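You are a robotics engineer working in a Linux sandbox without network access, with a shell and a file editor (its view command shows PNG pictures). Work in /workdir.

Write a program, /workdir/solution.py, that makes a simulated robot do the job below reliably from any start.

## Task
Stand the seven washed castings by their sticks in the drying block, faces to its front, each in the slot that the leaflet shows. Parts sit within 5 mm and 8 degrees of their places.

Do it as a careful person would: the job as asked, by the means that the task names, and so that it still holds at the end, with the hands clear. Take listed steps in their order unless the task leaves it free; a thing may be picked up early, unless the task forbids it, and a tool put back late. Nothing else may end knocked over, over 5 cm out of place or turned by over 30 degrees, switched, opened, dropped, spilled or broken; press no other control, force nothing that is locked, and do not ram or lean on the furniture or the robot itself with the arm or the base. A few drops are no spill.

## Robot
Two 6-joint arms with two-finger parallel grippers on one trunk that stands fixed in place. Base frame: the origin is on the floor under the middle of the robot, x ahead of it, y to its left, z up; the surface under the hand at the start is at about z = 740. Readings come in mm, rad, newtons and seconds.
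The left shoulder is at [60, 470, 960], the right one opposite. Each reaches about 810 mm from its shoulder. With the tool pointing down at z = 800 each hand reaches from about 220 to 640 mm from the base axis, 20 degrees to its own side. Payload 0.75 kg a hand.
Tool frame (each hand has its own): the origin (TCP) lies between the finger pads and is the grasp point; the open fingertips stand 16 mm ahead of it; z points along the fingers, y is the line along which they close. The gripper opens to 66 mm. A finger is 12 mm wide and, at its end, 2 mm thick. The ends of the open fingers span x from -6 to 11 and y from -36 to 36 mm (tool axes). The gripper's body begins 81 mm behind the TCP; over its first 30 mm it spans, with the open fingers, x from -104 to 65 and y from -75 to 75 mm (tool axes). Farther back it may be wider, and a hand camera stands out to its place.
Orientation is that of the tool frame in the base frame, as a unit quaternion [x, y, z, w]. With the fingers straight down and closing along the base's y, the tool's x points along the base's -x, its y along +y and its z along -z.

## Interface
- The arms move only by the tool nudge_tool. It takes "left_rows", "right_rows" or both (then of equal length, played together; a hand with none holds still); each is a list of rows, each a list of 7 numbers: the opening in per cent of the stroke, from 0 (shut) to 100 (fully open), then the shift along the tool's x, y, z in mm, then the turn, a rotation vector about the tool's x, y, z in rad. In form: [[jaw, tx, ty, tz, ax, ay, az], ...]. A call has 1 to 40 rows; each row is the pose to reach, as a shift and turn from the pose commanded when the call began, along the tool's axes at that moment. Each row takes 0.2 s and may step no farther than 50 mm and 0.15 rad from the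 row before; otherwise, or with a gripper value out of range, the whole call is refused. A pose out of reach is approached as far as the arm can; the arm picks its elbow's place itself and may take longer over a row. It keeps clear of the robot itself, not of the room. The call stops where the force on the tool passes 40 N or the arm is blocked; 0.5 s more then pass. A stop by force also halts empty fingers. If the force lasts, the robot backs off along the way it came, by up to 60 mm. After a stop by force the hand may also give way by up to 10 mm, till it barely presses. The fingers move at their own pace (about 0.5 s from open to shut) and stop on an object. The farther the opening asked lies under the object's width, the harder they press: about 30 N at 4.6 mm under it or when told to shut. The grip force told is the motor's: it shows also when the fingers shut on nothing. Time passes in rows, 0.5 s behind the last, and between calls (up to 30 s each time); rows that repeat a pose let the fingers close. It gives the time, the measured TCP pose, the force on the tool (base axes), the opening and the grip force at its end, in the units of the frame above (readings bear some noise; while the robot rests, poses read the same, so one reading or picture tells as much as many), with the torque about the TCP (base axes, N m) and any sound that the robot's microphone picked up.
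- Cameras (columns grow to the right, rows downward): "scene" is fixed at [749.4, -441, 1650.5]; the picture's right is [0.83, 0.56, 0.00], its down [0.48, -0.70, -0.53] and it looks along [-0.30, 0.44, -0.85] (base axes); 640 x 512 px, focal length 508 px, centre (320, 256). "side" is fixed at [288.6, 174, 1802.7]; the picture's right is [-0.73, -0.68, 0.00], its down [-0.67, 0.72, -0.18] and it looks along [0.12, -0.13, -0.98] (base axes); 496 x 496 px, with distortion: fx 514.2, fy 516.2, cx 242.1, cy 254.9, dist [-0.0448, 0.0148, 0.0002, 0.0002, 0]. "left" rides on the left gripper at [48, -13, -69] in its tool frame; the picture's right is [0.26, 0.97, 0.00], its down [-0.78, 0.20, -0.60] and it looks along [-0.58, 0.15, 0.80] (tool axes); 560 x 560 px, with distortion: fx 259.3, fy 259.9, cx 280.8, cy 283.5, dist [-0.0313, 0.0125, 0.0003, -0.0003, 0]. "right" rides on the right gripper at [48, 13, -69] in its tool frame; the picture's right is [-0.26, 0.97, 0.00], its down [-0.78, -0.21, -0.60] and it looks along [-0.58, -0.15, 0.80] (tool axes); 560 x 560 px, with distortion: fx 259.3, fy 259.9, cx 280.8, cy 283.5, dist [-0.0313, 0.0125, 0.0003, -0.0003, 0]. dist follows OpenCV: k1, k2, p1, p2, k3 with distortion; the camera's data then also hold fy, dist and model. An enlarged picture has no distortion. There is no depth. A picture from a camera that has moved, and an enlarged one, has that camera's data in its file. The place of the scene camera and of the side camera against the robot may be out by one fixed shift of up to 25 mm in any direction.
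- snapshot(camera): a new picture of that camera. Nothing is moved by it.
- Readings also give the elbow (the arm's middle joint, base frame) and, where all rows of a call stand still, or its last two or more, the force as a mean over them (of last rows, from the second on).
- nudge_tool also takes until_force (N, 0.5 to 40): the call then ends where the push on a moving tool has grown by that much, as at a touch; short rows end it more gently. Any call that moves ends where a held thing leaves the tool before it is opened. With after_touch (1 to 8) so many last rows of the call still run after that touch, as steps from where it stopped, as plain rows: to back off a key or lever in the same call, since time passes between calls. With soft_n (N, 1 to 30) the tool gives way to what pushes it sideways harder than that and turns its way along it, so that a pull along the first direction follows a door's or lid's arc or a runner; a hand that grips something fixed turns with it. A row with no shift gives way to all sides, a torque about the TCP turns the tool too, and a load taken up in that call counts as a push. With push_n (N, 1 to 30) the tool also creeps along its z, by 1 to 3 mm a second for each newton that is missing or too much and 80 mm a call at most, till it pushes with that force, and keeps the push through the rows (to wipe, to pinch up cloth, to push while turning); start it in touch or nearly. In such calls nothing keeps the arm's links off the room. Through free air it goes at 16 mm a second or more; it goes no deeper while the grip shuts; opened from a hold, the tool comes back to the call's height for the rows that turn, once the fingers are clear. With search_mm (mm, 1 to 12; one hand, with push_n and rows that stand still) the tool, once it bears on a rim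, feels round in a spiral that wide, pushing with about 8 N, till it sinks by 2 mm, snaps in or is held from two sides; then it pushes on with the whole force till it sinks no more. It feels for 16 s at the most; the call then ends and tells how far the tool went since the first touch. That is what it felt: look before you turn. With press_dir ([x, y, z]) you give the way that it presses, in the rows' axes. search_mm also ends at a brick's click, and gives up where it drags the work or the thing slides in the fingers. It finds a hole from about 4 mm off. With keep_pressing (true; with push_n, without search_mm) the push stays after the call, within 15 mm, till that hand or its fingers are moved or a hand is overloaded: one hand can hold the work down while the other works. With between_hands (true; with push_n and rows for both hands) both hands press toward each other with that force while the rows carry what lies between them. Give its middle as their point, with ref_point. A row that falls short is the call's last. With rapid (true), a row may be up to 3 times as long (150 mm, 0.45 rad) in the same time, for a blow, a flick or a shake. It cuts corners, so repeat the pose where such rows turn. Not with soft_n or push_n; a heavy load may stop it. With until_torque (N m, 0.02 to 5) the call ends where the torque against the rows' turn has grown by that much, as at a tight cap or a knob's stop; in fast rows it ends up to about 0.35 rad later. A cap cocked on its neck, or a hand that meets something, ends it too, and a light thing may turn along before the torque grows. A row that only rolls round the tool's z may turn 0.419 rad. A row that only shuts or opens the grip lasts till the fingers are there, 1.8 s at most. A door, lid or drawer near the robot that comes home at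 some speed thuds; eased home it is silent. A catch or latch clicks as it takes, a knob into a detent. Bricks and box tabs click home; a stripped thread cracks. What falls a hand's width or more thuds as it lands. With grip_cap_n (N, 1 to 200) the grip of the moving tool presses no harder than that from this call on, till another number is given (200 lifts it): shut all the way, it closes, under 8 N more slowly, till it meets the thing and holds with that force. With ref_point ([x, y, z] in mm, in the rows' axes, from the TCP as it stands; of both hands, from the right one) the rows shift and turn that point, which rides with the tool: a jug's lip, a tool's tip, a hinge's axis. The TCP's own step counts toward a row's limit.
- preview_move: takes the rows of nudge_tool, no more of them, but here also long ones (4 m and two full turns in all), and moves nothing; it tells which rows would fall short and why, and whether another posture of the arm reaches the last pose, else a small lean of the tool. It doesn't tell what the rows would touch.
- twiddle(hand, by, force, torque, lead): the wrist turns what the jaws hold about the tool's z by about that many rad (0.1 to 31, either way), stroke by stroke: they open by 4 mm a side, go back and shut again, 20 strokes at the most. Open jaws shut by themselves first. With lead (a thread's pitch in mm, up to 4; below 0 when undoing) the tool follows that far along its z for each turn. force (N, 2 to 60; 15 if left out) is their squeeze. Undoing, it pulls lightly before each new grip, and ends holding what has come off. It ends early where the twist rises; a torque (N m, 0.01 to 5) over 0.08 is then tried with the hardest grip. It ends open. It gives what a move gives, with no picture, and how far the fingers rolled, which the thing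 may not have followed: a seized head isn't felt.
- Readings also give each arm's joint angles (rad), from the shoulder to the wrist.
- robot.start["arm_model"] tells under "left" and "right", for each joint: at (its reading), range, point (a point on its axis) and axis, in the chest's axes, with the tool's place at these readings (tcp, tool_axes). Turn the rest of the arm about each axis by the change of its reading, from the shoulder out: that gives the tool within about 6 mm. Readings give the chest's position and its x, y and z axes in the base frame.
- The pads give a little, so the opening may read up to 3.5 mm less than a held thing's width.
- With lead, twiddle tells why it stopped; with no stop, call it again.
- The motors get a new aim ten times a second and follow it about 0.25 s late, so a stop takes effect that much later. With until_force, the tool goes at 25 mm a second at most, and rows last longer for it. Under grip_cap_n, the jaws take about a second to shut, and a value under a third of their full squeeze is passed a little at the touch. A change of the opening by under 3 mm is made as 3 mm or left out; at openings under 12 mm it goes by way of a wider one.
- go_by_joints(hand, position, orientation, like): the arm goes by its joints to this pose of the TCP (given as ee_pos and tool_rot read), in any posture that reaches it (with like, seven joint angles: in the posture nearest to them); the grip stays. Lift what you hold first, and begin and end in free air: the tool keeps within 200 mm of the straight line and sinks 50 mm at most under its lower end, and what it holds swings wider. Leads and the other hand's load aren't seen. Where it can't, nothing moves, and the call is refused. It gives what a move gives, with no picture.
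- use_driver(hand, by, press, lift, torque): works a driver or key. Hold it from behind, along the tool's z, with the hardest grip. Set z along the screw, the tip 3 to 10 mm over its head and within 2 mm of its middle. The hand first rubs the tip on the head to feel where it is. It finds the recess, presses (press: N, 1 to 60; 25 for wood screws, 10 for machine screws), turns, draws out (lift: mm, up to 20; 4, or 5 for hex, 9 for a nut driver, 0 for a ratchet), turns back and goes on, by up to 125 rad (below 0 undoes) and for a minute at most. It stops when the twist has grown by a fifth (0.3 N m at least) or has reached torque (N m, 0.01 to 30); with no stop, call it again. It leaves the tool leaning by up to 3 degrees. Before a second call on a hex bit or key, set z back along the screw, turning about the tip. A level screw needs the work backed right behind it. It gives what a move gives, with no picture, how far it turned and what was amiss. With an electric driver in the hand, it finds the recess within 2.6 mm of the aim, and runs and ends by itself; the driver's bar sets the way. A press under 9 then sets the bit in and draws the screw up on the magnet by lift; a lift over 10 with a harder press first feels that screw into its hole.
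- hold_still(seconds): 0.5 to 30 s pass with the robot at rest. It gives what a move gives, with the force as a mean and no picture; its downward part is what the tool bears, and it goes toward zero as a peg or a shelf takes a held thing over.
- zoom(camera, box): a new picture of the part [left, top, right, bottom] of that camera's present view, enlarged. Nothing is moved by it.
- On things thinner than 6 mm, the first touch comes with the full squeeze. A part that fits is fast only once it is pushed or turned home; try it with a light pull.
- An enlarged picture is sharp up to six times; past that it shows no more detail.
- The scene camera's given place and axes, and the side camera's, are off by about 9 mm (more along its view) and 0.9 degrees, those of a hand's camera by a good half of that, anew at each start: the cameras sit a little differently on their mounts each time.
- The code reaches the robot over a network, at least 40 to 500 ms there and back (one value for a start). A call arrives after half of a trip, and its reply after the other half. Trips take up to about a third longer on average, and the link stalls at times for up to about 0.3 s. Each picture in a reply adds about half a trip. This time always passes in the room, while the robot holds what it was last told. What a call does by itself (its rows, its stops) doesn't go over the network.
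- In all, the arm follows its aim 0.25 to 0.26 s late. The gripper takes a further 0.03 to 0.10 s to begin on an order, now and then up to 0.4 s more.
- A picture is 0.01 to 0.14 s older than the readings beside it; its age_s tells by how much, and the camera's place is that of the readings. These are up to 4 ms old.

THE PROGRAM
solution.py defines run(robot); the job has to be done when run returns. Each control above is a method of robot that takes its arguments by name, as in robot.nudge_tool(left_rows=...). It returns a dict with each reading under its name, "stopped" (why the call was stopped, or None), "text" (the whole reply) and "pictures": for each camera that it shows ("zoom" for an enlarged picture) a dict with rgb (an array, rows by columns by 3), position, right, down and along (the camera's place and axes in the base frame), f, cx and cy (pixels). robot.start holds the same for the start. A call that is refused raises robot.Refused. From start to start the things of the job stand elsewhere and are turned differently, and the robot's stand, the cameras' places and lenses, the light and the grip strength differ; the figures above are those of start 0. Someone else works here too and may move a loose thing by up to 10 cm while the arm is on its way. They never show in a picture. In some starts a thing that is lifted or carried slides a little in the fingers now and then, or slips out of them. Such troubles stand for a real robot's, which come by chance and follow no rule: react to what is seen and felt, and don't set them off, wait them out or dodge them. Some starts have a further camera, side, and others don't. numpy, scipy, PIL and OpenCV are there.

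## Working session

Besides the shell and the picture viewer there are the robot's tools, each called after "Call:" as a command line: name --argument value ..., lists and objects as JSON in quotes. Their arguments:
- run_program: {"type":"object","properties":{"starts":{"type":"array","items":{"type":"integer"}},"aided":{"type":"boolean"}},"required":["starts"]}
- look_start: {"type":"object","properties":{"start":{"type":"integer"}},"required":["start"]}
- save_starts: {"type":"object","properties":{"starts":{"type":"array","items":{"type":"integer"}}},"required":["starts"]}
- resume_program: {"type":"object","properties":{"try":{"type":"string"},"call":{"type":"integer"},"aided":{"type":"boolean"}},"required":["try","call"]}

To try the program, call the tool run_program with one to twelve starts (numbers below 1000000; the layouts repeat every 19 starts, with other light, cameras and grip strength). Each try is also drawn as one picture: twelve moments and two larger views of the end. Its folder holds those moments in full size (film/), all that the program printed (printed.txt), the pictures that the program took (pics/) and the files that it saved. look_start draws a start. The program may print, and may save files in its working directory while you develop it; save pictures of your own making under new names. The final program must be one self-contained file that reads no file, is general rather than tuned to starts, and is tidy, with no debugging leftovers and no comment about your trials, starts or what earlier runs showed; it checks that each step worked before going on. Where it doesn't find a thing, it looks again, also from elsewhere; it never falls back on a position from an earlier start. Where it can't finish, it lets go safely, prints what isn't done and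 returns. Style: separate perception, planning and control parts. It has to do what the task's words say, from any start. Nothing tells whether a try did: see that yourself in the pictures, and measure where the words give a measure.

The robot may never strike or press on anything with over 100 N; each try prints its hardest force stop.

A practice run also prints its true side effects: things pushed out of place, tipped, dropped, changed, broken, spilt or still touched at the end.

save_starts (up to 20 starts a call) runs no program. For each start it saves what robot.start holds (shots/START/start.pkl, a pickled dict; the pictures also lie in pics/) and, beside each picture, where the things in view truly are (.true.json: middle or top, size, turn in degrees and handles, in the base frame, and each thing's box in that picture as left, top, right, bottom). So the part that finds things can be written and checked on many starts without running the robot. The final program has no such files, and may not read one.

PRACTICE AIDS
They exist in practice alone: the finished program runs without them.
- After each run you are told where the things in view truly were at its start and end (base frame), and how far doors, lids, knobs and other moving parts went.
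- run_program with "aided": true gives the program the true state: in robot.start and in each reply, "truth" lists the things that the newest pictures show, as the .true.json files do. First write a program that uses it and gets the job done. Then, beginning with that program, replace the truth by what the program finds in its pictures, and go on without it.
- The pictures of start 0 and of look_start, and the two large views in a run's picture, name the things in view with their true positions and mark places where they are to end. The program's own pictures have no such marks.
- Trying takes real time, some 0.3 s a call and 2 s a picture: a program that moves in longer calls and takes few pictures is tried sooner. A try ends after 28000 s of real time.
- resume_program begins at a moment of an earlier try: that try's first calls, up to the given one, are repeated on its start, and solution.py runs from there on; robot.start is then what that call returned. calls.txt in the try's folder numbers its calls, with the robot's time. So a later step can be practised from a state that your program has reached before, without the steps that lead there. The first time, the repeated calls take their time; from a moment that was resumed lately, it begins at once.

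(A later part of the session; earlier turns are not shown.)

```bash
        moved = view.at(stepped(steps))
        on, off = moved.project(on_mat), moved.project(off_mat)
        agreement = (view.sample(mat, on) * view.sample(other, off) - view.sample(mat, off)).sum()
        boldness = bold[0, steps[0] % BOLD_EVERY] + bold[1, steps[1] % BOLD_EVERY]
        strayed = np.linalg.norm(moved.pose[:2, 3] - view.pose[:2, 3]) / stray
        return agreement / 12 + 15 * boldness - strayed ** 2 / 2

    reach = int(3 * stray / GRID_PITCH) + 1
    return stepped(max(itertools.product(range(-reach, reach + 1), repeat=2), key=score)), spread


EOF
cat > src/36_find.py <<'EOF'
# ---- the castings that lie on the board ----

MAP_STEP = 2.0


def top_map(views, colours, z, half):
    """A map of the plane at height z, this far to all sides of the board's middle.

    For each colour it has +1 where the views show that colour, -1 where they don't, and 0 where none looks.
    """
    cells = np.moveaxis(np.mgrid[:int(2 * half[0] / MAP_STEP), :int(2 * half[1] / MAP_STEP)], 0, -1)
    points = at_height(MAP_STEP * cells - half, z)
    total, weights = np.zeros(points.shape[:2] + (len(colours),)), np.full(points.shape[:2], 1e-3)
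    for view in views:
        weight = view.sees(points) * unit(view.pose[:3, 3] - points)[..., 2] ** 4
        maps = np.stack([likeness(view, colour) for colour in colours], axis=-1)
        total += weight[..., None] * (2 * view.values_at(maps, points) - 1)
        weights += weight
    return np.float32(total / weights[..., None])


def stencil(patches, channels, yaw):
    """A pattern that rewards each patch's colour within it and punishes that colour just around it."""
    turned = [np.asarray(outline) @ turn((0, 0, yaw))[:2, :2].T / MAP_STEP for _, outline, _ in patches]
    corner = np.floor(np.vstack(turned).min(axis=0)) - 5
    size = np.int32(np.vstack(turned).max(axis=0) - corner + 6)
    pattern = np.zeros((*size, channels), np.float32)
    for (channel, _, weight), outline in zip(patches, turned):
        fine = cv2.fillPoly(np.zeros(4 * size, np.float32), [np.int32(4 * (outline - corner)[:, ::-1] + 2)], 1)
        inside = cv2.resize(fine, tuple(size[::-1]), interpolation=cv2.INTER_AREA)
        around = cv2.dilate(inside, np.ones((7, 7))) - cv2.dilate(inside, np.ones((2, 2)))
        pattern[..., channel] += weight / 2 * (inside / inside.sum() - around / around.sum())
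    return pattern, corner


def best_match(views, patches, z, half, yaws):
    """How well (up to 1) patches of (colour, outline, weight) match the views at best, and at which level pose."""
    colours = sorted({colour for colour, _, _ in patches})
    patches = [(colours.index(colour), outline, weight) for colour, outline, weight in patches]
    extent = half + np.linalg.norm(np.vstack([outline for _, outline, _ in patches]), axis=1).max() + 16
    ground = top_map(views, colours, z, extent)
    best = (-1.0, None)
    for yaw in yaws:
        pattern, corner = stencil(patches, len(colours), yaw)
        scores = cv2.matchTemplate(ground, pattern, cv2.TM_CCORR)
        places = MAP_STEP * (np.moveaxis(np.indices(scores.shape), 0, -1) - corner) - extent
        scores[(np.abs(places) > half).any(axis=-1)] = -1
        cell = np.unravel_index(np.argmax(scores), scores.shape)
        if scores[cell] > best[0]:
            best = (scores[cell], flat(*places[cell], yaw))
    return best


def match_casting(views, casting, yaws):
    """How well a casting, face up on or beside the board, matches the views at best, and where."""
    patches = [(casting.colour, casting.outline, 0.55), ("stick", stick_outline(STICK_CLEAN), 0.35),
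               ("wash", rectangle((casting.stick_top - 9, 0), (8, STICK_HALF_WIDTH)), 0.1)]
    score, pose = best_match(views, patches, RAIL_Z + 3, BOARD_HALF + (110, 80), yaws)
    trace("match", casting.name, round(score, 2), pose[:2, 3], round(yaw_of(pose) / DEG))
    return score, resting(casting, pose, -3)


def find_castings(views, castings):
    """The poses of those of these castings that the views show lying, the surest taken first."""
    found = {}
    for yaws, least in ((np.arange(-24, 25, 4), 0.58), (np.arange(0, 360, 5), 0.42)):
        matches = {}
        while len(found) < len(castings):
            for casting in set(castings) - set(found) - set(matches):
                matches[casting] = match_casting(views, casting, yaws * DEG)
            casting = max(matches, key=lambda casting: matches[casting][0])
            score, pose = matches.pop(casting)
            if score < least:
                break
            found[casting] = pose
            hulls = [apply(pose, at_height(casting.outline, FACE_Z)),
                     apply(pose, at_height(stick_outline(casting.stick_top), 0.0))]
            views = [without_things(view, hulls) for view in views]
            matches = {other: match for other, match in matches.items()
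                       if np.linalg.norm(match[1][:2, 3] - pose[:2, 3]) > 60}
    return found


def fit_lying(view, casting, pose, reaches):
    """Fit a lying casting's outline and its stick's to a view.  Gives its pose and the shares of both that fit."""
    def model(points, ways):
        return lambda change: (apply(moved_about(pose, 50, change), points), ways @ pose[:3, :3].T, view.pose)

    eye = view.eye_in(pose)
    groups = [(view, tint(view, casting.colour), 0.3, model(*casting_silhouette(casting, 3.0, 0.8, eye))),
              (view, view.tone * np.float32([0.15, 1, 1]), 0.07, model(*stick_silhouette(STICK_CLEAN - 4, eye)))]
    freedom = 0.03 if tilt_of(pose) < 0.2 * DEG and abs(pose[2, 3] - RAIL_Z) < 2 else 1.5
    doubt = spread_of((4, 4, freedom), np.array([freedom, freedom, 4]) * DEG)
    change, _, shares = fit_edges(groups, doubt, reaches, noise=(0.6, 0.15))
    return moved_about(pose, 50, change), np.array(shares)


def fit_casting(view, casting, pose, lying):
    """Refine a lying casting's pose, trying each way in which it may rest, also on others.  None if it isn't there."""
    for reaches in ((7.0, 3.5, 2.0), (3.0, 1.5, 0.8, 0.6)):
        starts = []
        for under, shift in itertools.product(((), lying), (0, -5, 5)):
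            start = resting(casting, pose, shift, under)
            if all(np.linalg.norm(difference(start, other)[3:]) > 2 * DEG for other in starts):
                starts.append(start)
        fits = [fit_lying(view, casting, start, reaches) for start in starts]
        pose, shares = max(fits, key=lambda fit: fit[1] @ (0.3, 1) - 0.15 * (tilt_of(fit[0]) > 3 * DEG))
    trace("fit casting", pose[:3, 3].round(1), (turn_vector(pose[:3, :3]) / DEG).round(1), [np.round(f[1], 2) for f in fits])
    return pose if shares[1] > 0.45 else None


def lies_face_down(view, casting, pose):
    """Whether the stick's washed end, which is stuck to the casting's back, shows on top of it."""
    patch = apply(pose, edges_of(rectangle((casting.stick_top + 7, 0), (3.0, 1.5)), FACE_Z, 1.0)[0])
    return view.sees(patch).all() and np.median(view.values_at(tint(view, "wash"), patch)) > 0.8


# ---- the block ----

def block_groups(view, block, poses):
    """The groups for fit_edges that show the block; poses(change) gives the block's pose and the camera's."""
    top = BLOCK_Z + MARK_THICKNESS
    frames = joined(silhouette(rectangle(casting.slot, SLOT_FRAME_HALF), BLOCK_Z, top, 1.2, 0.8, view.eye_in(block))
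                    for casting in CASTINGS)
    dots = joined(edges_of(circle(dot_of(casting), DOT_RADIUS / np.cos(np.pi / 28), count=29), top, 9.0, closed=False)
                  for casting in CASTINGS)
    rim = edges_of(rectangle((0, 0), BLOCK_HALF), BLOCK_Z, 5.0, 3.0)

    def model(points, ways):
        shown = view.sees(apply(block, points))

        def edges(change):
            pose, camera = poses(change)
            return apply(pose, points[shown]), ways[shown] @ pose[:3, :3].T, camera
        return edges if shown.sum() > 8 else None

    groups = [(view, -view.rgb[..., 0], 10, model(*frames)),
              (view, view.rgb, 15, model(*dots)),
              (view, view.rgb, 15, model(*rim))]
    return [group for group in groups if group[3] is not None]


def search_block_marks(view, block, reach):
    """The camera's shift, within reach (x, y, z), at which the slots' frames and dots best cover their colours."""
    marks = []
    for casting in CASTINGS:
        frame_rings = [along_line(rectangle(casting.slot, SLOT_FRAME_HALF + out), 12.0)[0] for out in (-1.3, 2.5)]
        dot_rings = [circle(dot_of(casting), radius, count=7)[1:] for radius in (4.5, 10.0)]
        marks += [("frame", *frame_rings), (casting.colour + " dot", *dot_rings)]
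    maps = {colour: likeness(view, colour) * view.clear for colour in {"block", *(mark[0] for mark in marks)}}

    def cover(colour, ring, shifts):
        return view.values_at(maps[colour], apply(block, at_height(ring, BLOCK_Z)) - shifts[:, None]).mean(axis=1)

    best = np.zeros(3)
    for half, step in ((np.asarray(reach), np.array([3.0, 2.5, 1.5])), (np.full(3, 3.0), np.full(3, 0.6))):
        shifts = best + np.array(list(itertools.product(*(np.arange(-h, h + s, s) for h, s in zip(half, step)))))
        scores = sum(cover(colour, inside, shifts) * cover("block", around, shifts) for colour, inside, around in marks)
        best = shifts[np.argmax(scores)]
    trace("block marks", best, scores.max())
    return best if scores.max() > 0.9 else None


def locate_at_block(view, block, doubt):
    """The camera's pose from the block's marks, and its covariance; or None.  doubt is that of the view's own pose."""
    start = view.pose
    if np.sqrt(np.diag(doubt)[:3].max()) > 1.5:
        shift = search_block_marks(view, block, np.clip(5 * np.sqrt(np.diag(doubt)[:3]), 6, 22))
        if shift is None:
            return None
        start = shifted(start, shift)
    groups = block_groups(view.at(start), block, lambda change: (block, nudged(start, change)))
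    if len(groups) < 2:
        return None
    doubt = 4 * doubt + spread_of(1.0, 0.3 * DEG)
    change, spread, shares = fit_edges(groups, doubt, (3.0, 2.0, 1.2, 0.7, 0.5), noise=0.12)
    trace("block shares", np.round(shares, 2))
    return (nudged(start, change), 9 * spread) if np.mean(shares[:2]) > 0.35 else None


def fit_block(views, pose):
    """Refine the block's pose from views whose own poses are known.  None if it isn't there."""
    groups = [group for view in views
              for group in block_groups(view, pose, lambda change, view=view: (nudged(pose, change), view.pose))]
    if not groups:
        return None
    doubt = spread_of((5, 5, 0.05), np.array([1e-3, 1e-3, 2]) * DEG)
    change, _, shares = fit_edges(groups, doubt, (5.0, 2.5, 1.5), noise=0.5)
    trace("block shares", np.round(shares, 2))
    return nudged(pose, change) if np.median(shares) > 0.5 else None


def find_block(views):
    """The block's pose, wherever on the board it stands, or None."""
    patches = [("block", rectangle((0, 0), BLOCK_HALF), 0.6)]
    patches += [("block", rectangle(casting.slot, SLOT_FRAME_HALF), -0.03) for casting in CASTINGS]
    patches += [("brick", circle(dot_of(casting), DOT_RADIUS), 0.06)
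                for casting in CASTINGS if casting.colour == "brick"]
    score, pose = best_match(views, patches, BLOCK_Z, np.array([200, 300]), np.arange(-20, 21, 2) * DEG)
    trace("match block", score)
    return fit_block(views, pose) if score > 0.08 else None


EOF
cat > src/38_held.py <<'EOF'
# ---- the casting in the hand ----

# How far a stick's pose is in doubt as the pads close on it, and afterwards, when it can only swing about them.
CLOSING_DOUBT = spread_of((2.0, 1.0, 0.02), np.array([0.1, 0.02, 2.0]) * DEG)
SWING_DOUBT = spread_of((0.03, 0.3, 0.03), np.array([0.3, 3.0, 1.0]) * DEG)
SLIGHT_SWING = 2 * DEG
# At this lean (see lean_of) a held stick points at the camera, and hardly shows.
END_ON = -60 * DEG


def fit_held(view, held, doubt):
    """Refine a hold from a view, in the tool frame, of the stick.  None if the stick isn't there.

    Light and blur make the stick look a little wider or narrower, so its width is left free.
    """
    along = gripped_at(held)
    points, ways = stick_silhouette(max(along - 4, 16), view.eye_in(held))
    outward, shafts = np.cross(ways, (0, 0, 1)), points[:, 0] > 2 * STICK_HALF_WIDTH

    def model(chosen):
        def edges(change):
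            pose = moved_about(held, along, change[:6])
            return apply(pose, (points + change[6] * outward)[chosen]), ways[chosen] @ pose[:3, :3].T, view.pose
        return edges

    groups = [(view, view.rgb, 8, model(chosen)) for chosen in (shafts, ~shafts)]
    change, _, shares = fit_edges(groups, block_diag(doubt, 0.15 ** 2), (2.5, 1.2, 0.6, 0.3), noise=0.08)
    found = moved_about(held, along, change[:6])
    inside_tip = apply(found, (points - 3 * outward)[~shafts])
    wooden = np.median(view.values_at(tint(view, "held stick"), inside_tip)) > 0.5
    trace("held", (change * [1, 1, 1, 57.3, 57.3, 57.3, 1]).round(2), np.round(shares, 2), wooden)
    return found if wooden and shares[0] > 0.42 and shares[1] > 0.35 else None


def unmoved(held, found):
    """Whether a stick that was found again lies as it was held, but for a slight swing."""
    return found is not None and abs(lean_of(found) - lean_of(held)) < SLIGHT_SWING


def hold_support(view, slopes, stick, casting, lean, roll, shifts):
    """How many pixels' worth of edges bear out the hold with this lean and roll, for each (along, 0, aside)."""
    pose, shifts = hold(lean, roll, 0, 0), shifts @ turn((roll, 0, 0))
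    eye = view.eye_in(pose) + shifts.mean(axis=0)
    shaft = shaft_silhouette(stick_outline(casting.stick_top), 2.0, eye)
    points, ways = joined([shaft, casting_silhouette(casting, 4.0, 0.0, eye)])
    on_stick = np.arange(len(points)) < len(shaft[0])
    spacing = np.where(on_stick, np.where(np.abs(ways[:, 0]) < 0.999, 1.0, 2.0), 4.0)

    def pixels_of(points):
        return view.project(apply(pose, points - shifts[:, None]))

    pixels = pixels_of(points)
    steps = pixels_of(points + ways) - pixels
    across = view.sample(slopes[0], pixels) * steps[..., 1:] - view.sample(slopes[1], pixels) * steps[..., :1]
    lengths = np.linalg.norm(steps, axis=-1)
    inside = view.sample(stick, pixels_of((points + np.cross((0, 0, 2), ways)) * (1, 1, 0)))
    weights = np.where(on_stick & (points[:, 0] < STICK_CLEAN), 0.3 + 0.7 * inside, 0.8)
    edges = np.minimum(np.linalg.norm(across, axis=-1), lengths) * weights
    return ((edges - 0.4 * lengths) * spacing * (view.sample(view.clear, pixels) > 0.99)).sum(axis=1)


def search_held(view, casting, before, flipped):
    """The rough hold of a casting that has slid, swung or rolled; flipped, the pads press its stick's faces."""
    stick = likeness(view, "held stick")

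    def best(blur, leans, rolls, alongs, asides):
        slopes = [ndimage.gaussian_filter(view.tone * np.float32([0.4, 1, 1]), (blur, blur, 0), order=order)
                  * np.hypot(blur, 1.2) / 0.07 for order in ((0, 1, 0), (1, 0, 0))]
        turns = np.array(list(itertools.product(leans, rolls)))
        shifts = np.array([(along, 0, aside) for along in alongs for aside in asides])
        scores = np.array([hold_support(view, slopes, stick, casting, *angles, shifts) for angles in turns])
        unlikely = np.abs(turns - (lean_of(before), np.arcsin(-before[1, 2]))) @ (0.15, 0.6) / DEG
        angles, shift = np.unravel_index(np.argmax(scores - unlikely[:, None]), scores.shape)
        trace("search held", np.round(turns[angles] / DEG), shifts[shift, ::2], round(scores[angles, shift]))
        return scores[angles, shift], (*turns[angles], *shifts[shift, ::2])

    rolls = np.array([-90, 90] if flipped else [-36, -24, -12, 0, 12, 24, 36]) * DEG
    score, rough = best(1.6, np.arange(-160, 60, 2.5) * DEG, rolls, np.arange(12, 76, 2.0), np.arange(-6, 9, 2.0))
    if score < (15 if flipped else 40):
        _, rough = best(1.6, END_ON + np.arange(-10, 11, 2.5) * DEG, rolls, [25.0], [0.0])
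    reaches = (2.5 * DEG, 6 * DEG, 3.0, 1.5)
    return hold(*best(1.0, *(value + reach * np.linspace(-1, 1, 7) for value, reach in zip(rough, reaches)))[1])


# ---- the casting in its slot, and the whole scene ----

def goes_into_slot(view, block, casting, pose, high):
    """Whether a view shows a stick's sides at this pose, from the slot up to that far from its tip.

    If it looks down on the block, the slot's frame has to show whole before the stick.
    """
    points, ways = stick_silhouette(high, view.eye_in(pose))
    shown = points[:, 0] > SLOT_DEPTH + 2
    shaft = casting_model(view, pose, high, points[shown], ways[shown])
    doubt = spread_of((0.01, 1.0, 1.0), np.array([0.5, 2.5, 2.0]) * DEG)
    _, _, (share,) = fit_edges([(view, view.rgb, 8, shaft)], doubt, (2.0, 1.0, 0.5, 0.3), noise=0.06)
    ends = np.add(casting.slot, [(-SLOT_FRAME_HALF[0], y) for y in (3, -3)])
    front, along = edges_of(ends, BLOCK_Z, 0.5, closed=False)
    front = apply(block, front)
    reach = 2.5 * view.focal[0] / np.linalg.norm(front[0] - view.pose[:3, 3])
    steps = edge_points(view, -np.log(view.rgb[..., 0] + 8), front, along @ block[:3, :3].T, reach, 1.5)[2]
    trace("shaft", np.round(share, 2), np.percentile(steps, 25).round(2))
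    return share > 0.45 and (np.percentile(steps, 25) > 0.25 or view.pose[2, 3] < BLOCK_Z + 6)


def stands_in_slot(view, block, casting):
    """Whether a view shows the casting's outline where it belongs: upright, and down in its slot."""
    pose = standing(block, casting)
    outline = casting_model(view, pose, SLOT_DEPTH, *casting_silhouette(casting, 2.5, 0.8, view.eye_in(pose)))
    doubt = spread_of((4.0, 1.0, 1.0), np.array([2.0, 1.5, 2.0]) * DEG)
    change, _, (share,) = fit_edges([(view, view.rgb, 15, outline)], doubt, (6.0, 3.0, 1.5, 1.0), noise=0.4)
    trace("standing", (change * [1, 1, 1, 57.3, 57.3, 57.3]).round(2), np.round(share, 2))
    return share > 0.68 and abs(change[0]) < 5 and np.abs(change[3:]).max() < 8 * DEG


def find_standing(views, block):
    """The castings that the views show standing in their slots."""
    def stands(casting):
        outline = apply(standing(block, casting), edges_of(casting.outline, FACE_Z, 5.0)[0])

        def drawback(view):
            return abs(view.pose[1, 3] - outline[:, 1].mean()) / 500 - view.sees(outline).mean()

        return any(stands_in_slot(view, block, casting) for view in sorted(views, key=drawback)[:2])

    return frozenset(filter(stands, CASTINGS))


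def find_scene(views, before):
    """What the views show, or None without the block.  Castings that stood before still do, unless seen lying."""
    def past(block, castings):
        hulls = [apply(standing(block, casting), np.vstack(casting_points(casting))) for casting in castings]
        return [without_things(view, hulls) for view in views]

    block = None if before.block is None else fit_block(past(before.block, before.done), before.block)
    block = find_block(views) if block is None else block
    if block is None:
        return None
    seen = find_standing(views, block)
    lying = find_castings(past(block, seen | before.done), [casting for casting in CASTINGS if casting not in seen])
    return functools.reduce(Scene.with_standing, (seen | before.done) - set(lying), Scene(block, lying))


EOF
cat > src/40_chain.py <<'EOF'
# ======================================================================================================
# Planning
# ======================================================================================================

# The fingers' opening around a stick, and how far their tips stay off the board.
GRIP_OPENING, TIP_CLEARANCE = 24.0, 2.5
# The greatest grip_depth for standing a casting, and for moving it at all.
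FIRM_GRIP, SHALLOWEST_GRIP = 13.5, 15.7
# The least and the greatest distance from the stick's tip at which a casting is held for standing it.
STANDING_GRIP = (41.0, 63.0)
# How much of the arm's reach is kept in hand, and how high over the board the hand travels.
SPARE_REACH, HOVER = 8.0, 110.0
# Where the stick's tip waits, over and before its slot, while the camera finds the block.
SLOT_LOOKS = ((28.0, 55.0), (40.0, 95.0))
# How far from its tip a stick crosses the far rail, and the cost of laying a casting down on the way.
REST_REACH, RELAY_COST = 104.0, 4.0


# ---- the arm's joints ----

class Chain:
    """An arm's six joints, in the robot's base frame.  With all of them at zero the arm points straight up."""
    USED = [0, 1, 3, 4, 5, 6]

    def __init__(self, model, chest):
        self.limits = np.array(model["range"], float)[self.USED]
        self.points = np.array(model["point"], float)[self.USED] + chest
        self.axes = unit(np.array(model["axis"], float)[self.USED])
        u, _, vt = np.linalg.svd(np.transpose(model["tool_axes"]))
        self.tool = frame(np.add(model["tcp"], chest), u @ vt)
        self.tool, self.points, self.axes = self.forward(-np.array(model["at"])[self.USED])
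        self.upper, self.fore = self.points[2] - self.points[1], self.points[4] - self.points[2]
        self.hand = np.linalg.norm(self.tool[:3, 3] - self.points[4])
        self.reach = np.linalg.norm(self.upper) + np.linalg.norm(self.fore)

    def forward(self, joints):
        """The tool's pose, and a point and the direction of each joint's axis."""
        pose, points, axes = np.eye(4), [], []
        for point, axis, angle in zip(self.points, self.axes, joints):
            points.append(apply(pose, point))
            axes.append(pose[:3, :3] @ axis)
            rotation = turn(axis * angle)
            pose = pose @ frame(point - rotation @ point, rotation)
        return pose @ self.tool, np.array(points), np.array(axes)

    def pose(self, joints):
        return self.forward(joints)[0]

    def loads(self, joints):
        """The moment of the arm's own weight about each joint, in kg m."""
        pose, points, axes = self.forward(joints)
        middles = (points[1:3].mean(axis=0), points[2:5:2].mean(axis=0), apply(pose, (0, 0, -130)))
        moments = [mass * (np.cross(middle - points, (0, 0, -1)) * axes).sum(axis=1) * (np.arange(6) < carriers)
                   for middle, mass, carriers in zip(middles, (0.8, 0.9, 1.0), (2, 3, 6))]
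        return sum(moments) / 1000

    def polish(self, target, joints):
        """The joints near these that put the tool at target."""
        for _ in range(8):
            pose, points, axes = self.forward(joints)
            jacobian = np.vstack([np.cross(axes, pose[:3, 3] - points).T, axes.T])
            step = np.linalg.lstsq(jacobian, difference(target, pose), rcond=1e-6)[0]
            joints = joints + step * min(1.0, 0.3 / max(np.abs(step).max(), 1e-9))
            if np.abs(step).max() < 1e-4:
                break
        return joints

    def wrist(self, target):
        """Where the wrist is, from the shoulder, with the tool at target."""
        return target[:3, 3] - self.hand * target[:3, 2] - self.points[1]

    def spare_reach(self, target):
        """How much farther from the shoulder the wrist could be."""
        return self.reach - np.linalg.norm(self.wrist(target))

    def solve(self, target):
        """The joints, with the elbow up and the wrist bent forward, that put the tool at target; or None."""
        wrist = self.wrist(target)
        upper, fore, span = (np.linalg.norm(v) for v in (self.upper, self.fore, wrist))
        if not 200 < span < upper + fore - 2:
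            return None
        heading, pitch = np.arctan2(wrist[1], wrist[0]), np.arctan2(np.hypot(*wrist[:2]), wrist[2])
        upper_arm = pitch - np.arccos((upper ** 2 + span ** 2 - fore ** 2) / (2 * upper * span))
        forearm = pitch + np.arccos((fore ** 2 + span ** 2 - upper ** 2) / (2 * fore * span))
        shoulder = upper_arm - np.arctan2(*self.upper[::2])
        rest = (turn((0, 0, heading)) @ turn((0, forearm, 0))).T @ target[:3, :3]
        joints = np.array([heading, shoulder, forearm - shoulder, np.arctan2(rest[1, 2], rest[0, 2]),
                           np.arccos(np.clip(rest[2, 2], -1, 1)), np.arctan2(rest[2, 1], -rest[2, 0])])
        joints = self.polish(target, joints * self.axes[:, 1:].sum(axis=1).round())
        within = (joints > self.limits[:, 0] + 0.03) & (joints < self.limits[:, 1] - 0.03)
        return joints if within.all() and joints[4] > 0.15 else None

    def paced(self, path, pace):
        """A path of joints cut into rows of at most pace mm and a matching turn, with a soft start and end."""
        path = np.array(path)
        poses = [self.pose(joints) for joints in path]
        changes = np.array([difference(after, before) for before, after in zip(poses, poses[1:])])
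        turns = np.maximum(np.linalg.norm(changes[:, 3:], axis=1), np.abs(np.diff(path, axis=0)).max(axis=1))
        lengths = np.maximum(np.linalg.norm(changes[:, :3], axis=1), np.maximum(330 * turns, 1e-6))
        marks = np.r_[0, np.cumsum(lengths)]
        count = int(np.ceil(marks[-1] / pace)) + (2 if marks[-1] > pace else 0)
        speeds = np.minimum(np.minimum(np.arange(count), np.arange(count)[::-1]) + 1, 3)
        stops = marks[-1] * np.cumsum(speeds) / speeds.sum()
        return list(np.column_stack([np.interp(stops, marks, column) for column in path.T]))


EOF
cat > src/45_room.py <<'EOF'
# ---- room for the hand ----

class Piece:
    """A convex part of the hand or its load, and the room that it needs."""

    def __init__(self, corners, room):
        hull = ConvexHull(corners)
        self.corners, self.room = hull.points[hull.vertices], room
        self.planes = np.unique(hull.equations.round(4), axis=0)

    def gap(self, points):
        return (points @ self.planes[:, :3].T + self.planes[:, 3]).max(axis=1).min(initial=np.inf) - self.room


@functools.lru_cache(None)
def hand_pieces(opening=GRIP_OPENING):
    def corners(sections):
        return np.array([(x, y, z) for z, *spans in sections for x in spans[:2] for y in spans[2:]], float)

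    fingers = [Piece(on_finger(corners(sections), opening, side), room)
               for room, sections in FINGER_PIECES for side in (1, -1)]
    return fingers + [Piece(corners(sections), room) for room, sections in HAND_PIECES]


def load_piece(casting, *holds):
    """The space that a casting takes up in the tool frame if it is held in any of these ways."""
    return Piece(np.vstack([apply(held, np.vstack(casting_points(casting))) for held in holds]), 0.0)


def spare_room(arm, tool, pieces, obstacles):
    """How much more room than they need the pieces have, with the tool at this pose."""
    near = apply(inverse(tool), obstacles[np.abs(obstacles[:, 1] - tool[1, 3]) < 170])
    corners = apply(tool, np.vstack([piece.corners for piece in pieces]))
    rooms = np.concatenate([np.full(len(piece.corners), piece.room) for piece in pieces])
    in_base = apply(inverse(arm.base()), corners)
    over_stand = np.maximum(in_base[:, 0] - STAND_X, in_base[:, 2] - STAND_Z)
    over_floor = corners[:, 2] + 1 - floor_height(corners)
    return min((np.minimum(over_floor, over_stand) - rooms).min(), *(piece.gap(near) for piece in pieces))


def passable(arm, tools, obstacles):
    """Whether the arm reaches all these poses with room for its hand."""
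    return (all(arm.spare_reach(tool) > SPARE_REACH for tool in tools)
            and all(spare_room(arm, tool, hand_pieces(), obstacles) > 0 for tool in tools)
            and all(arm.solve(tool) is not None for tool in tools))


def line_between(*poses):
    """Poses, close together, on the straight lines through these."""
    line = []
    for start, end in zip(poses, poses[1:]):
        change = difference(end, start)
        count = int(max(np.linalg.norm(change[:3]) / 20, np.linalg.norm(change[3:]) / 0.12)) + 1
        line += [nudged(start, change * (k + 1) / count) for k in range(count)]
    return line


def route(arm, goal, pieces, obstacles):
    """A path of joints to the goal, straight or over the things in between; None if there is none."""
    start, end = arm.pose(), arm.joints_for(goal)
    wanted = min(15.0, *(spare_room(arm, tool, pieces, obstacles) - 3 for tool in (start, goal)))
    for most_gaps, height, back in itertools.product((0, np.inf), (0, 40, 90, 150), (0, 50)):
        detour = (-back, 0, height)
        line = line_between(start, shifted(start, detour), shifted(goal, detour), goal)[:-1]
        path = [joints for joints in map(arm.solve, line) if joints is not None]
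        if len(line) - len(path) <= most_gaps:
            tools = map(arm.pose_at, arm.chain.paced([arm.joints, *path, end], 20))
            if all(spare_room(arm, tool, pieces, obstacles) > wanted for tool in tools):
                return [*path, end]
    return None


EOF
cat > src/50_plan.py <<'EOF'
# ---- gripping a stick ----

def grip_pose(pose, along, lean):
    """The tool's pose that pinches a lying stick's edges that far from its tip.

    The fingertips stay off the board, unless the stick lies too low for that.
    """
    tool = pose @ pointing((along, 0, 0), lean) @ frame(-PAD)
    tips = apply(tool, np.vstack([on_finger(FINGER_OUTLINE, GRIP_OPENING, side) for side in (1, -1)]))
    floor = floor_height(tips).max()
    lowest = np.clip(apply(pose, (along, 0, 0))[2] - 3.5, floor, floor + TIP_CLEARANCE)
    return tool @ frame((0, 0, max(0.0, lowest - tips[:, 2].min()) / tool[2, 2]))


def backed(tool, height, slope=0.55):
    """The tool's pose on its way up from a stick: it draws back towards the stick's tip as it rises."""
    back = unit(np.cross((0, 0, 1), tool[:3, 1]))
    return shifted(tool, slope * max(0.0, height - 18) * back + (0, 0, height))


@dataclass
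class Move:
    """An arm takes a casting by its stick and puts it in its slot or, given a rest, down on the rails."""
    arm: "Arm"
    casting: Casting
    along: float
    lean: float
    cost: float
    rest: np.ndarray = None

    def tool(self, pose):
        return grip_pose(pose, self.along, self.lean)


def grips(arms, casting, pose, alongs, leans):
    """The grips within reach, the best first: near the first along and lean, deep in the pads, not at full stretch."""
    def strays(value, values):
        return ((value - values[0]) / (values[1] - values[0])) ** 2

    moves = []
    for along, degrees in itertools.product(alongs, leans):
        tool = grip_pose(pose, along, degrees * DEG)
        depth = grip_depth(inverse(tool) @ pose)
        cost = strays(along, alongs) + strays(degrees, leans) / 2 + (depth - PAD[2]) / 2
        cost += (depth > FIRM_GRIP) * (4 + abs(degrees) / 3)
        for arm in arms:
            spare = arm.spare_reach(tool)
            if spare > SPARE_REACH and depth < SHALLOWEST_GRIP:
                moves.append(Move(arm, casting, along, degrees * DEG, cost + max(0.0, 25 - spare) / 15))
    return sorted(moves, key=lambda move: move.cost)


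def can_come_down(scene, arm, casting, tool, pose):
    """Whether the hand can come down to this pose, at the stick of a casting that lies at pose, and go up again."""
    obstacles = np.vstack([scene.obstacles, apply(pose, casting_points(casting)[0])])
    return passable(arm, [backed(tool, height) for height in (0, 18, 45, 75, HOVER)], obstacles)


def way_up(scene, arm, tool):
    """Where a lift from this pose ends: as straight above it as there is room for, to keep the load over the rails."""
    for slope in (0.0, 0.15, 0.3):
        if passable(arm, [backed(tool, height, slope) for height in (45, 75, HOVER)], scene.obstacles):
            return backed(tool, HOVER, slope)
    return backed(tool, HOVER)


def can_stand(scene, arm, casting, held):
    """Whether the arm can stand a casting that it holds like this in its slot."""
    stages = ((-SLOT_DEPTH, 0), (10, 0), SLOT_LOOKS[0])
    tools = [standing(scene.block, casting, *stage) @ inverse(held) for stage in stages]
    return (STANDING_GRIP[0] < gripped_at(held) < STANDING_GRIP[1] and 0 < lean_of(held) < 38 * DEG
            and grip_depth(held) < FIRM_GRIP and passable(arm, tools, scene.obstacles))


def still_fits(scene, move, planned):
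    """Whether a move that was planned for a casting at one pose can be made where the casting lies now."""
    pose, others = scene.poses[move.casting], scene.without(move.casting)
    change, tool = difference(pose, planned), move.tool(pose)
    if np.linalg.norm(change[:3]) < 4 and np.linalg.norm(change[3:]) < 3 * DEG:
        return True
    return (grip_depth(inverse(tool) @ pose) < SHALLOWEST_GRIP
            and can_come_down(others, move.arm, move.casting, tool, pose))


# ---- laying a casting down on the rails, for the other hand or for a better grip ----

def free_rests(scene, casting, near_y, yaws=(0, 12, -12, 22, -22)):
    """The poses at which a casting can lie on the rails, each with a cost: small if straight and clear of things."""
    others = at_height(scene.obstacles[len(fixed_points()[0]):, :2], RAIL_Z + FACE_Z / 2)
    body, rests = load_piece(casting, np.eye(4)), []
    for (_, far, right, left), yaw in itertools.product(RAILS, np.array(yaws) * DEG):
        for y in np.arange(right + 10, left - 9, 10.0):
            pose = flat(far, y, yaw, RAIL_Z + STICK_HALF_THICK) @ frame((-REST_REACH, 0, 0))
            inside = min(y - right, left - y, pose[1, 3] - right, left - pose[1, 3], 25.0)
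            if inside <= 8:
                continue
            gap = min(25.0, body.gap(apply(inverse(pose), others[np.abs(others[:, 1] - y) < 110]) * (1, 1, 0)))
            if gap > 7:
                cost = abs(yaw) / (15 * DEG) + (25 - gap) / 10 + (25 - inside) / 20 + abs(y - near_y) / 800
                rests.append((cost, pose))
    return rests


def useful_rests(scene, arms, casting, rests):
    """Those rests from which a casting can go straight to its slot, the best first, with that move's cost added."""
    level = flat(0, 0, 0, RAIL_Z + STICK_HALF_THICK)
    options = []
    for arm, (along, lean) in itertools.product(arms, ((50, 25), (50, 21), (50, 17), (45, 17), (45, 13))):
        tool = inverse(level) @ grip_pose(level, along, lean * DEG)
        if can_stand(scene, arm, casting, inverse(tool)):
            spares = [arm.spare_reach(pose @ tool) for _, pose in rests]
            options += [(cost + (25 - lean) ** 2 / 32 + max(0.0, 30 - spare) / 15, arm, pose, pose @ tool)
                        for (cost, pose), spare in zip(rests, spares) if spare > SPARE_REACH + 5]
    for cost, arm, pose, tool in sorted(options, key=lambda option: option[0]):
        if can_come_down(scene, arm, casting, tool, pose):
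            yield cost, pose


def tipped(casting, rest, pitch, roll):
    """The pose of a casting that is tilted so and touches the ground; let go, it would sink back on to this rest."""
    points = np.vstack(casting_points(casting))
    pose = rest @ frame(rotation=turn((0, pitch, 0)) @ turn((roll, 0, 0)))
    heights = apply(pose, points)[:, 2]
    foot = points[heights < heights.min() + 2].mean(axis=0)
    pose = shifted(pose, apply(rest, foot) - apply(pose, foot))
    placed = apply(pose, points)
    return raised(pose, (ground_height(placed, ()) - placed[:, 2]).max() + STICK_HALF_THICK)


def way_down(scene, arms, arm, casting, held, rest=None):
    """Where an arm can lay down a casting that it holds like this, and the tool's pose for letting go; or None.

    The casting is laid as level as the hand can bring it.  One that hangs down is left with its far end on the mat.
    """
    rests = sorted(free_rests(scene, casting, arm.pose()[1, 3], yaws=(0,)), key=lambda rated: rated[0])
    choices = [] if rest is None else [rest]
    choices += [pose for _, pose in [*itertools.islice(useful_rests(scene, arms, casting, rests), 12), *rests]]
    tilts = sorted(itertools.product(range(-20, 71, 10), range(-60, 61, 15)),
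                   key=lambda tilt: np.hypot(tilt[0] - 1, 1.3 * tilt[1]))
    for least, most in ((0, 12), (12, 35), (35, 55), (55, 76)):
        for pose, tilt in itertools.product(choices, (tilt for tilt in tilts if least <= np.hypot(*tilt) < most)):
            touching = tipped(casting, pose, *np.array(tilt) * DEG) @ inverse(held)
            for tool in (raised(touching, short) for short in (0, 3, 7)):
                if (passable(arm, [tool, raised(tool, 30), backed(tool, HOVER, 0.3)], scene.obstacles)
                        and can_come_down(scene, arm, casting, tool, pose)):
                    return pose, tool
    return None


# ---- choosing the next move ----

def direct_move(scene, arms, casting, pose):
    """The best move that takes a casting from this pose straight to its slot, or None."""
    return next((move for move in grips(arms, casting, pose, (50, 45, 55, 60), (25, 21, 17, 13, 29))
                 if can_stand(scene, move.arm, casting, inverse(move.tool(pose)) @ pose)
                 and can_come_down(scene, move.arm, casting, move.tool(pose), pose)), None)


def carrying_move(scene, arms, casting, pose, rests):
    """The move that takes a casting from this pose to the first of these (cost, rest) that it can reach, or None."""
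    moves = grips(arms, casting, pose, (50, 34, 58, 42, 26), (10, 25, 0, -10, -20, -30))

    @functools.lru_cache(None)
    def can_take(k):
        return can_come_down(scene, moves[k].arm, casting, moves[k].tool(pose), pose)

    for cost, rest in itertools.islice(rests, 40):
        for k, move in enumerate(moves):
            if can_take(k) and can_come_down(scene, move.arm, casting, move.tool(rest), rest):
                return replace(move, cost=RELAY_COST + move.cost / 2 + cost, rest=rest)
    return None


def best_move(scene, arms, casting):
    """The move that brings a casting to its slot, or that leaves it ready for that; None if there is none."""
    pose, others = scene.poses[casting], scene.without(casting)
    moves = [direct_move(others, arms, casting, pose)]
    if moves[0] is None or moves[0].cost > RELAY_COST + 1:
        rests = useful_rests(others, arms, casting, free_rests(others, casting, pose[1, 3]))
        moves.append(carrying_move(others, arms, casting, pose, rests))
    return min(filter(None, moves), key=lambda move: move.cost, default=None)


def room_making_move(scene, arms, due):
    """A move along the rails after which some casting can be brought to its slot, or None."""
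    for casting in due:
        others = scene.without(casting)
        for rest in free_rests(others, casting, 0.0, yaws=(0,))[::2]:
            move = carrying_move(others, arms, casting, scene.poses[casting], [rest])
            if move and any(best_move(scene.with_pose(casting, move.rest), arms, other) for other in due):
                return move
    return None


def next_move(scene, arms, due):
    """The first move of the cheapest order in which these castings can be stood up; None if there is none."""
    due = [casting for casting in due if casting in scene.poses]

    @functools.lru_cache(None)
    def cheapest(left):
        after = functools.reduce(Scene.with_standing, set(due) - left, scene)
        best = (100.0 * len(left), None)
        for move in sorted(filter(None, (best_move(after, arms, casting) for casting in due if casting in left)),
                           key=lambda move: move.cost):
            if move.cost < best[0] - 1 and move.cost + cheapest(left - {move.casting})[0] < best[0] - 1:
                best = (move.cost + cheapest(left - {move.casting})[0], move)
        return best

    return cheapest(frozenset(due))[1] or room_making_move(scene, arms, due)


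EOF
```

```text
(no output)
```

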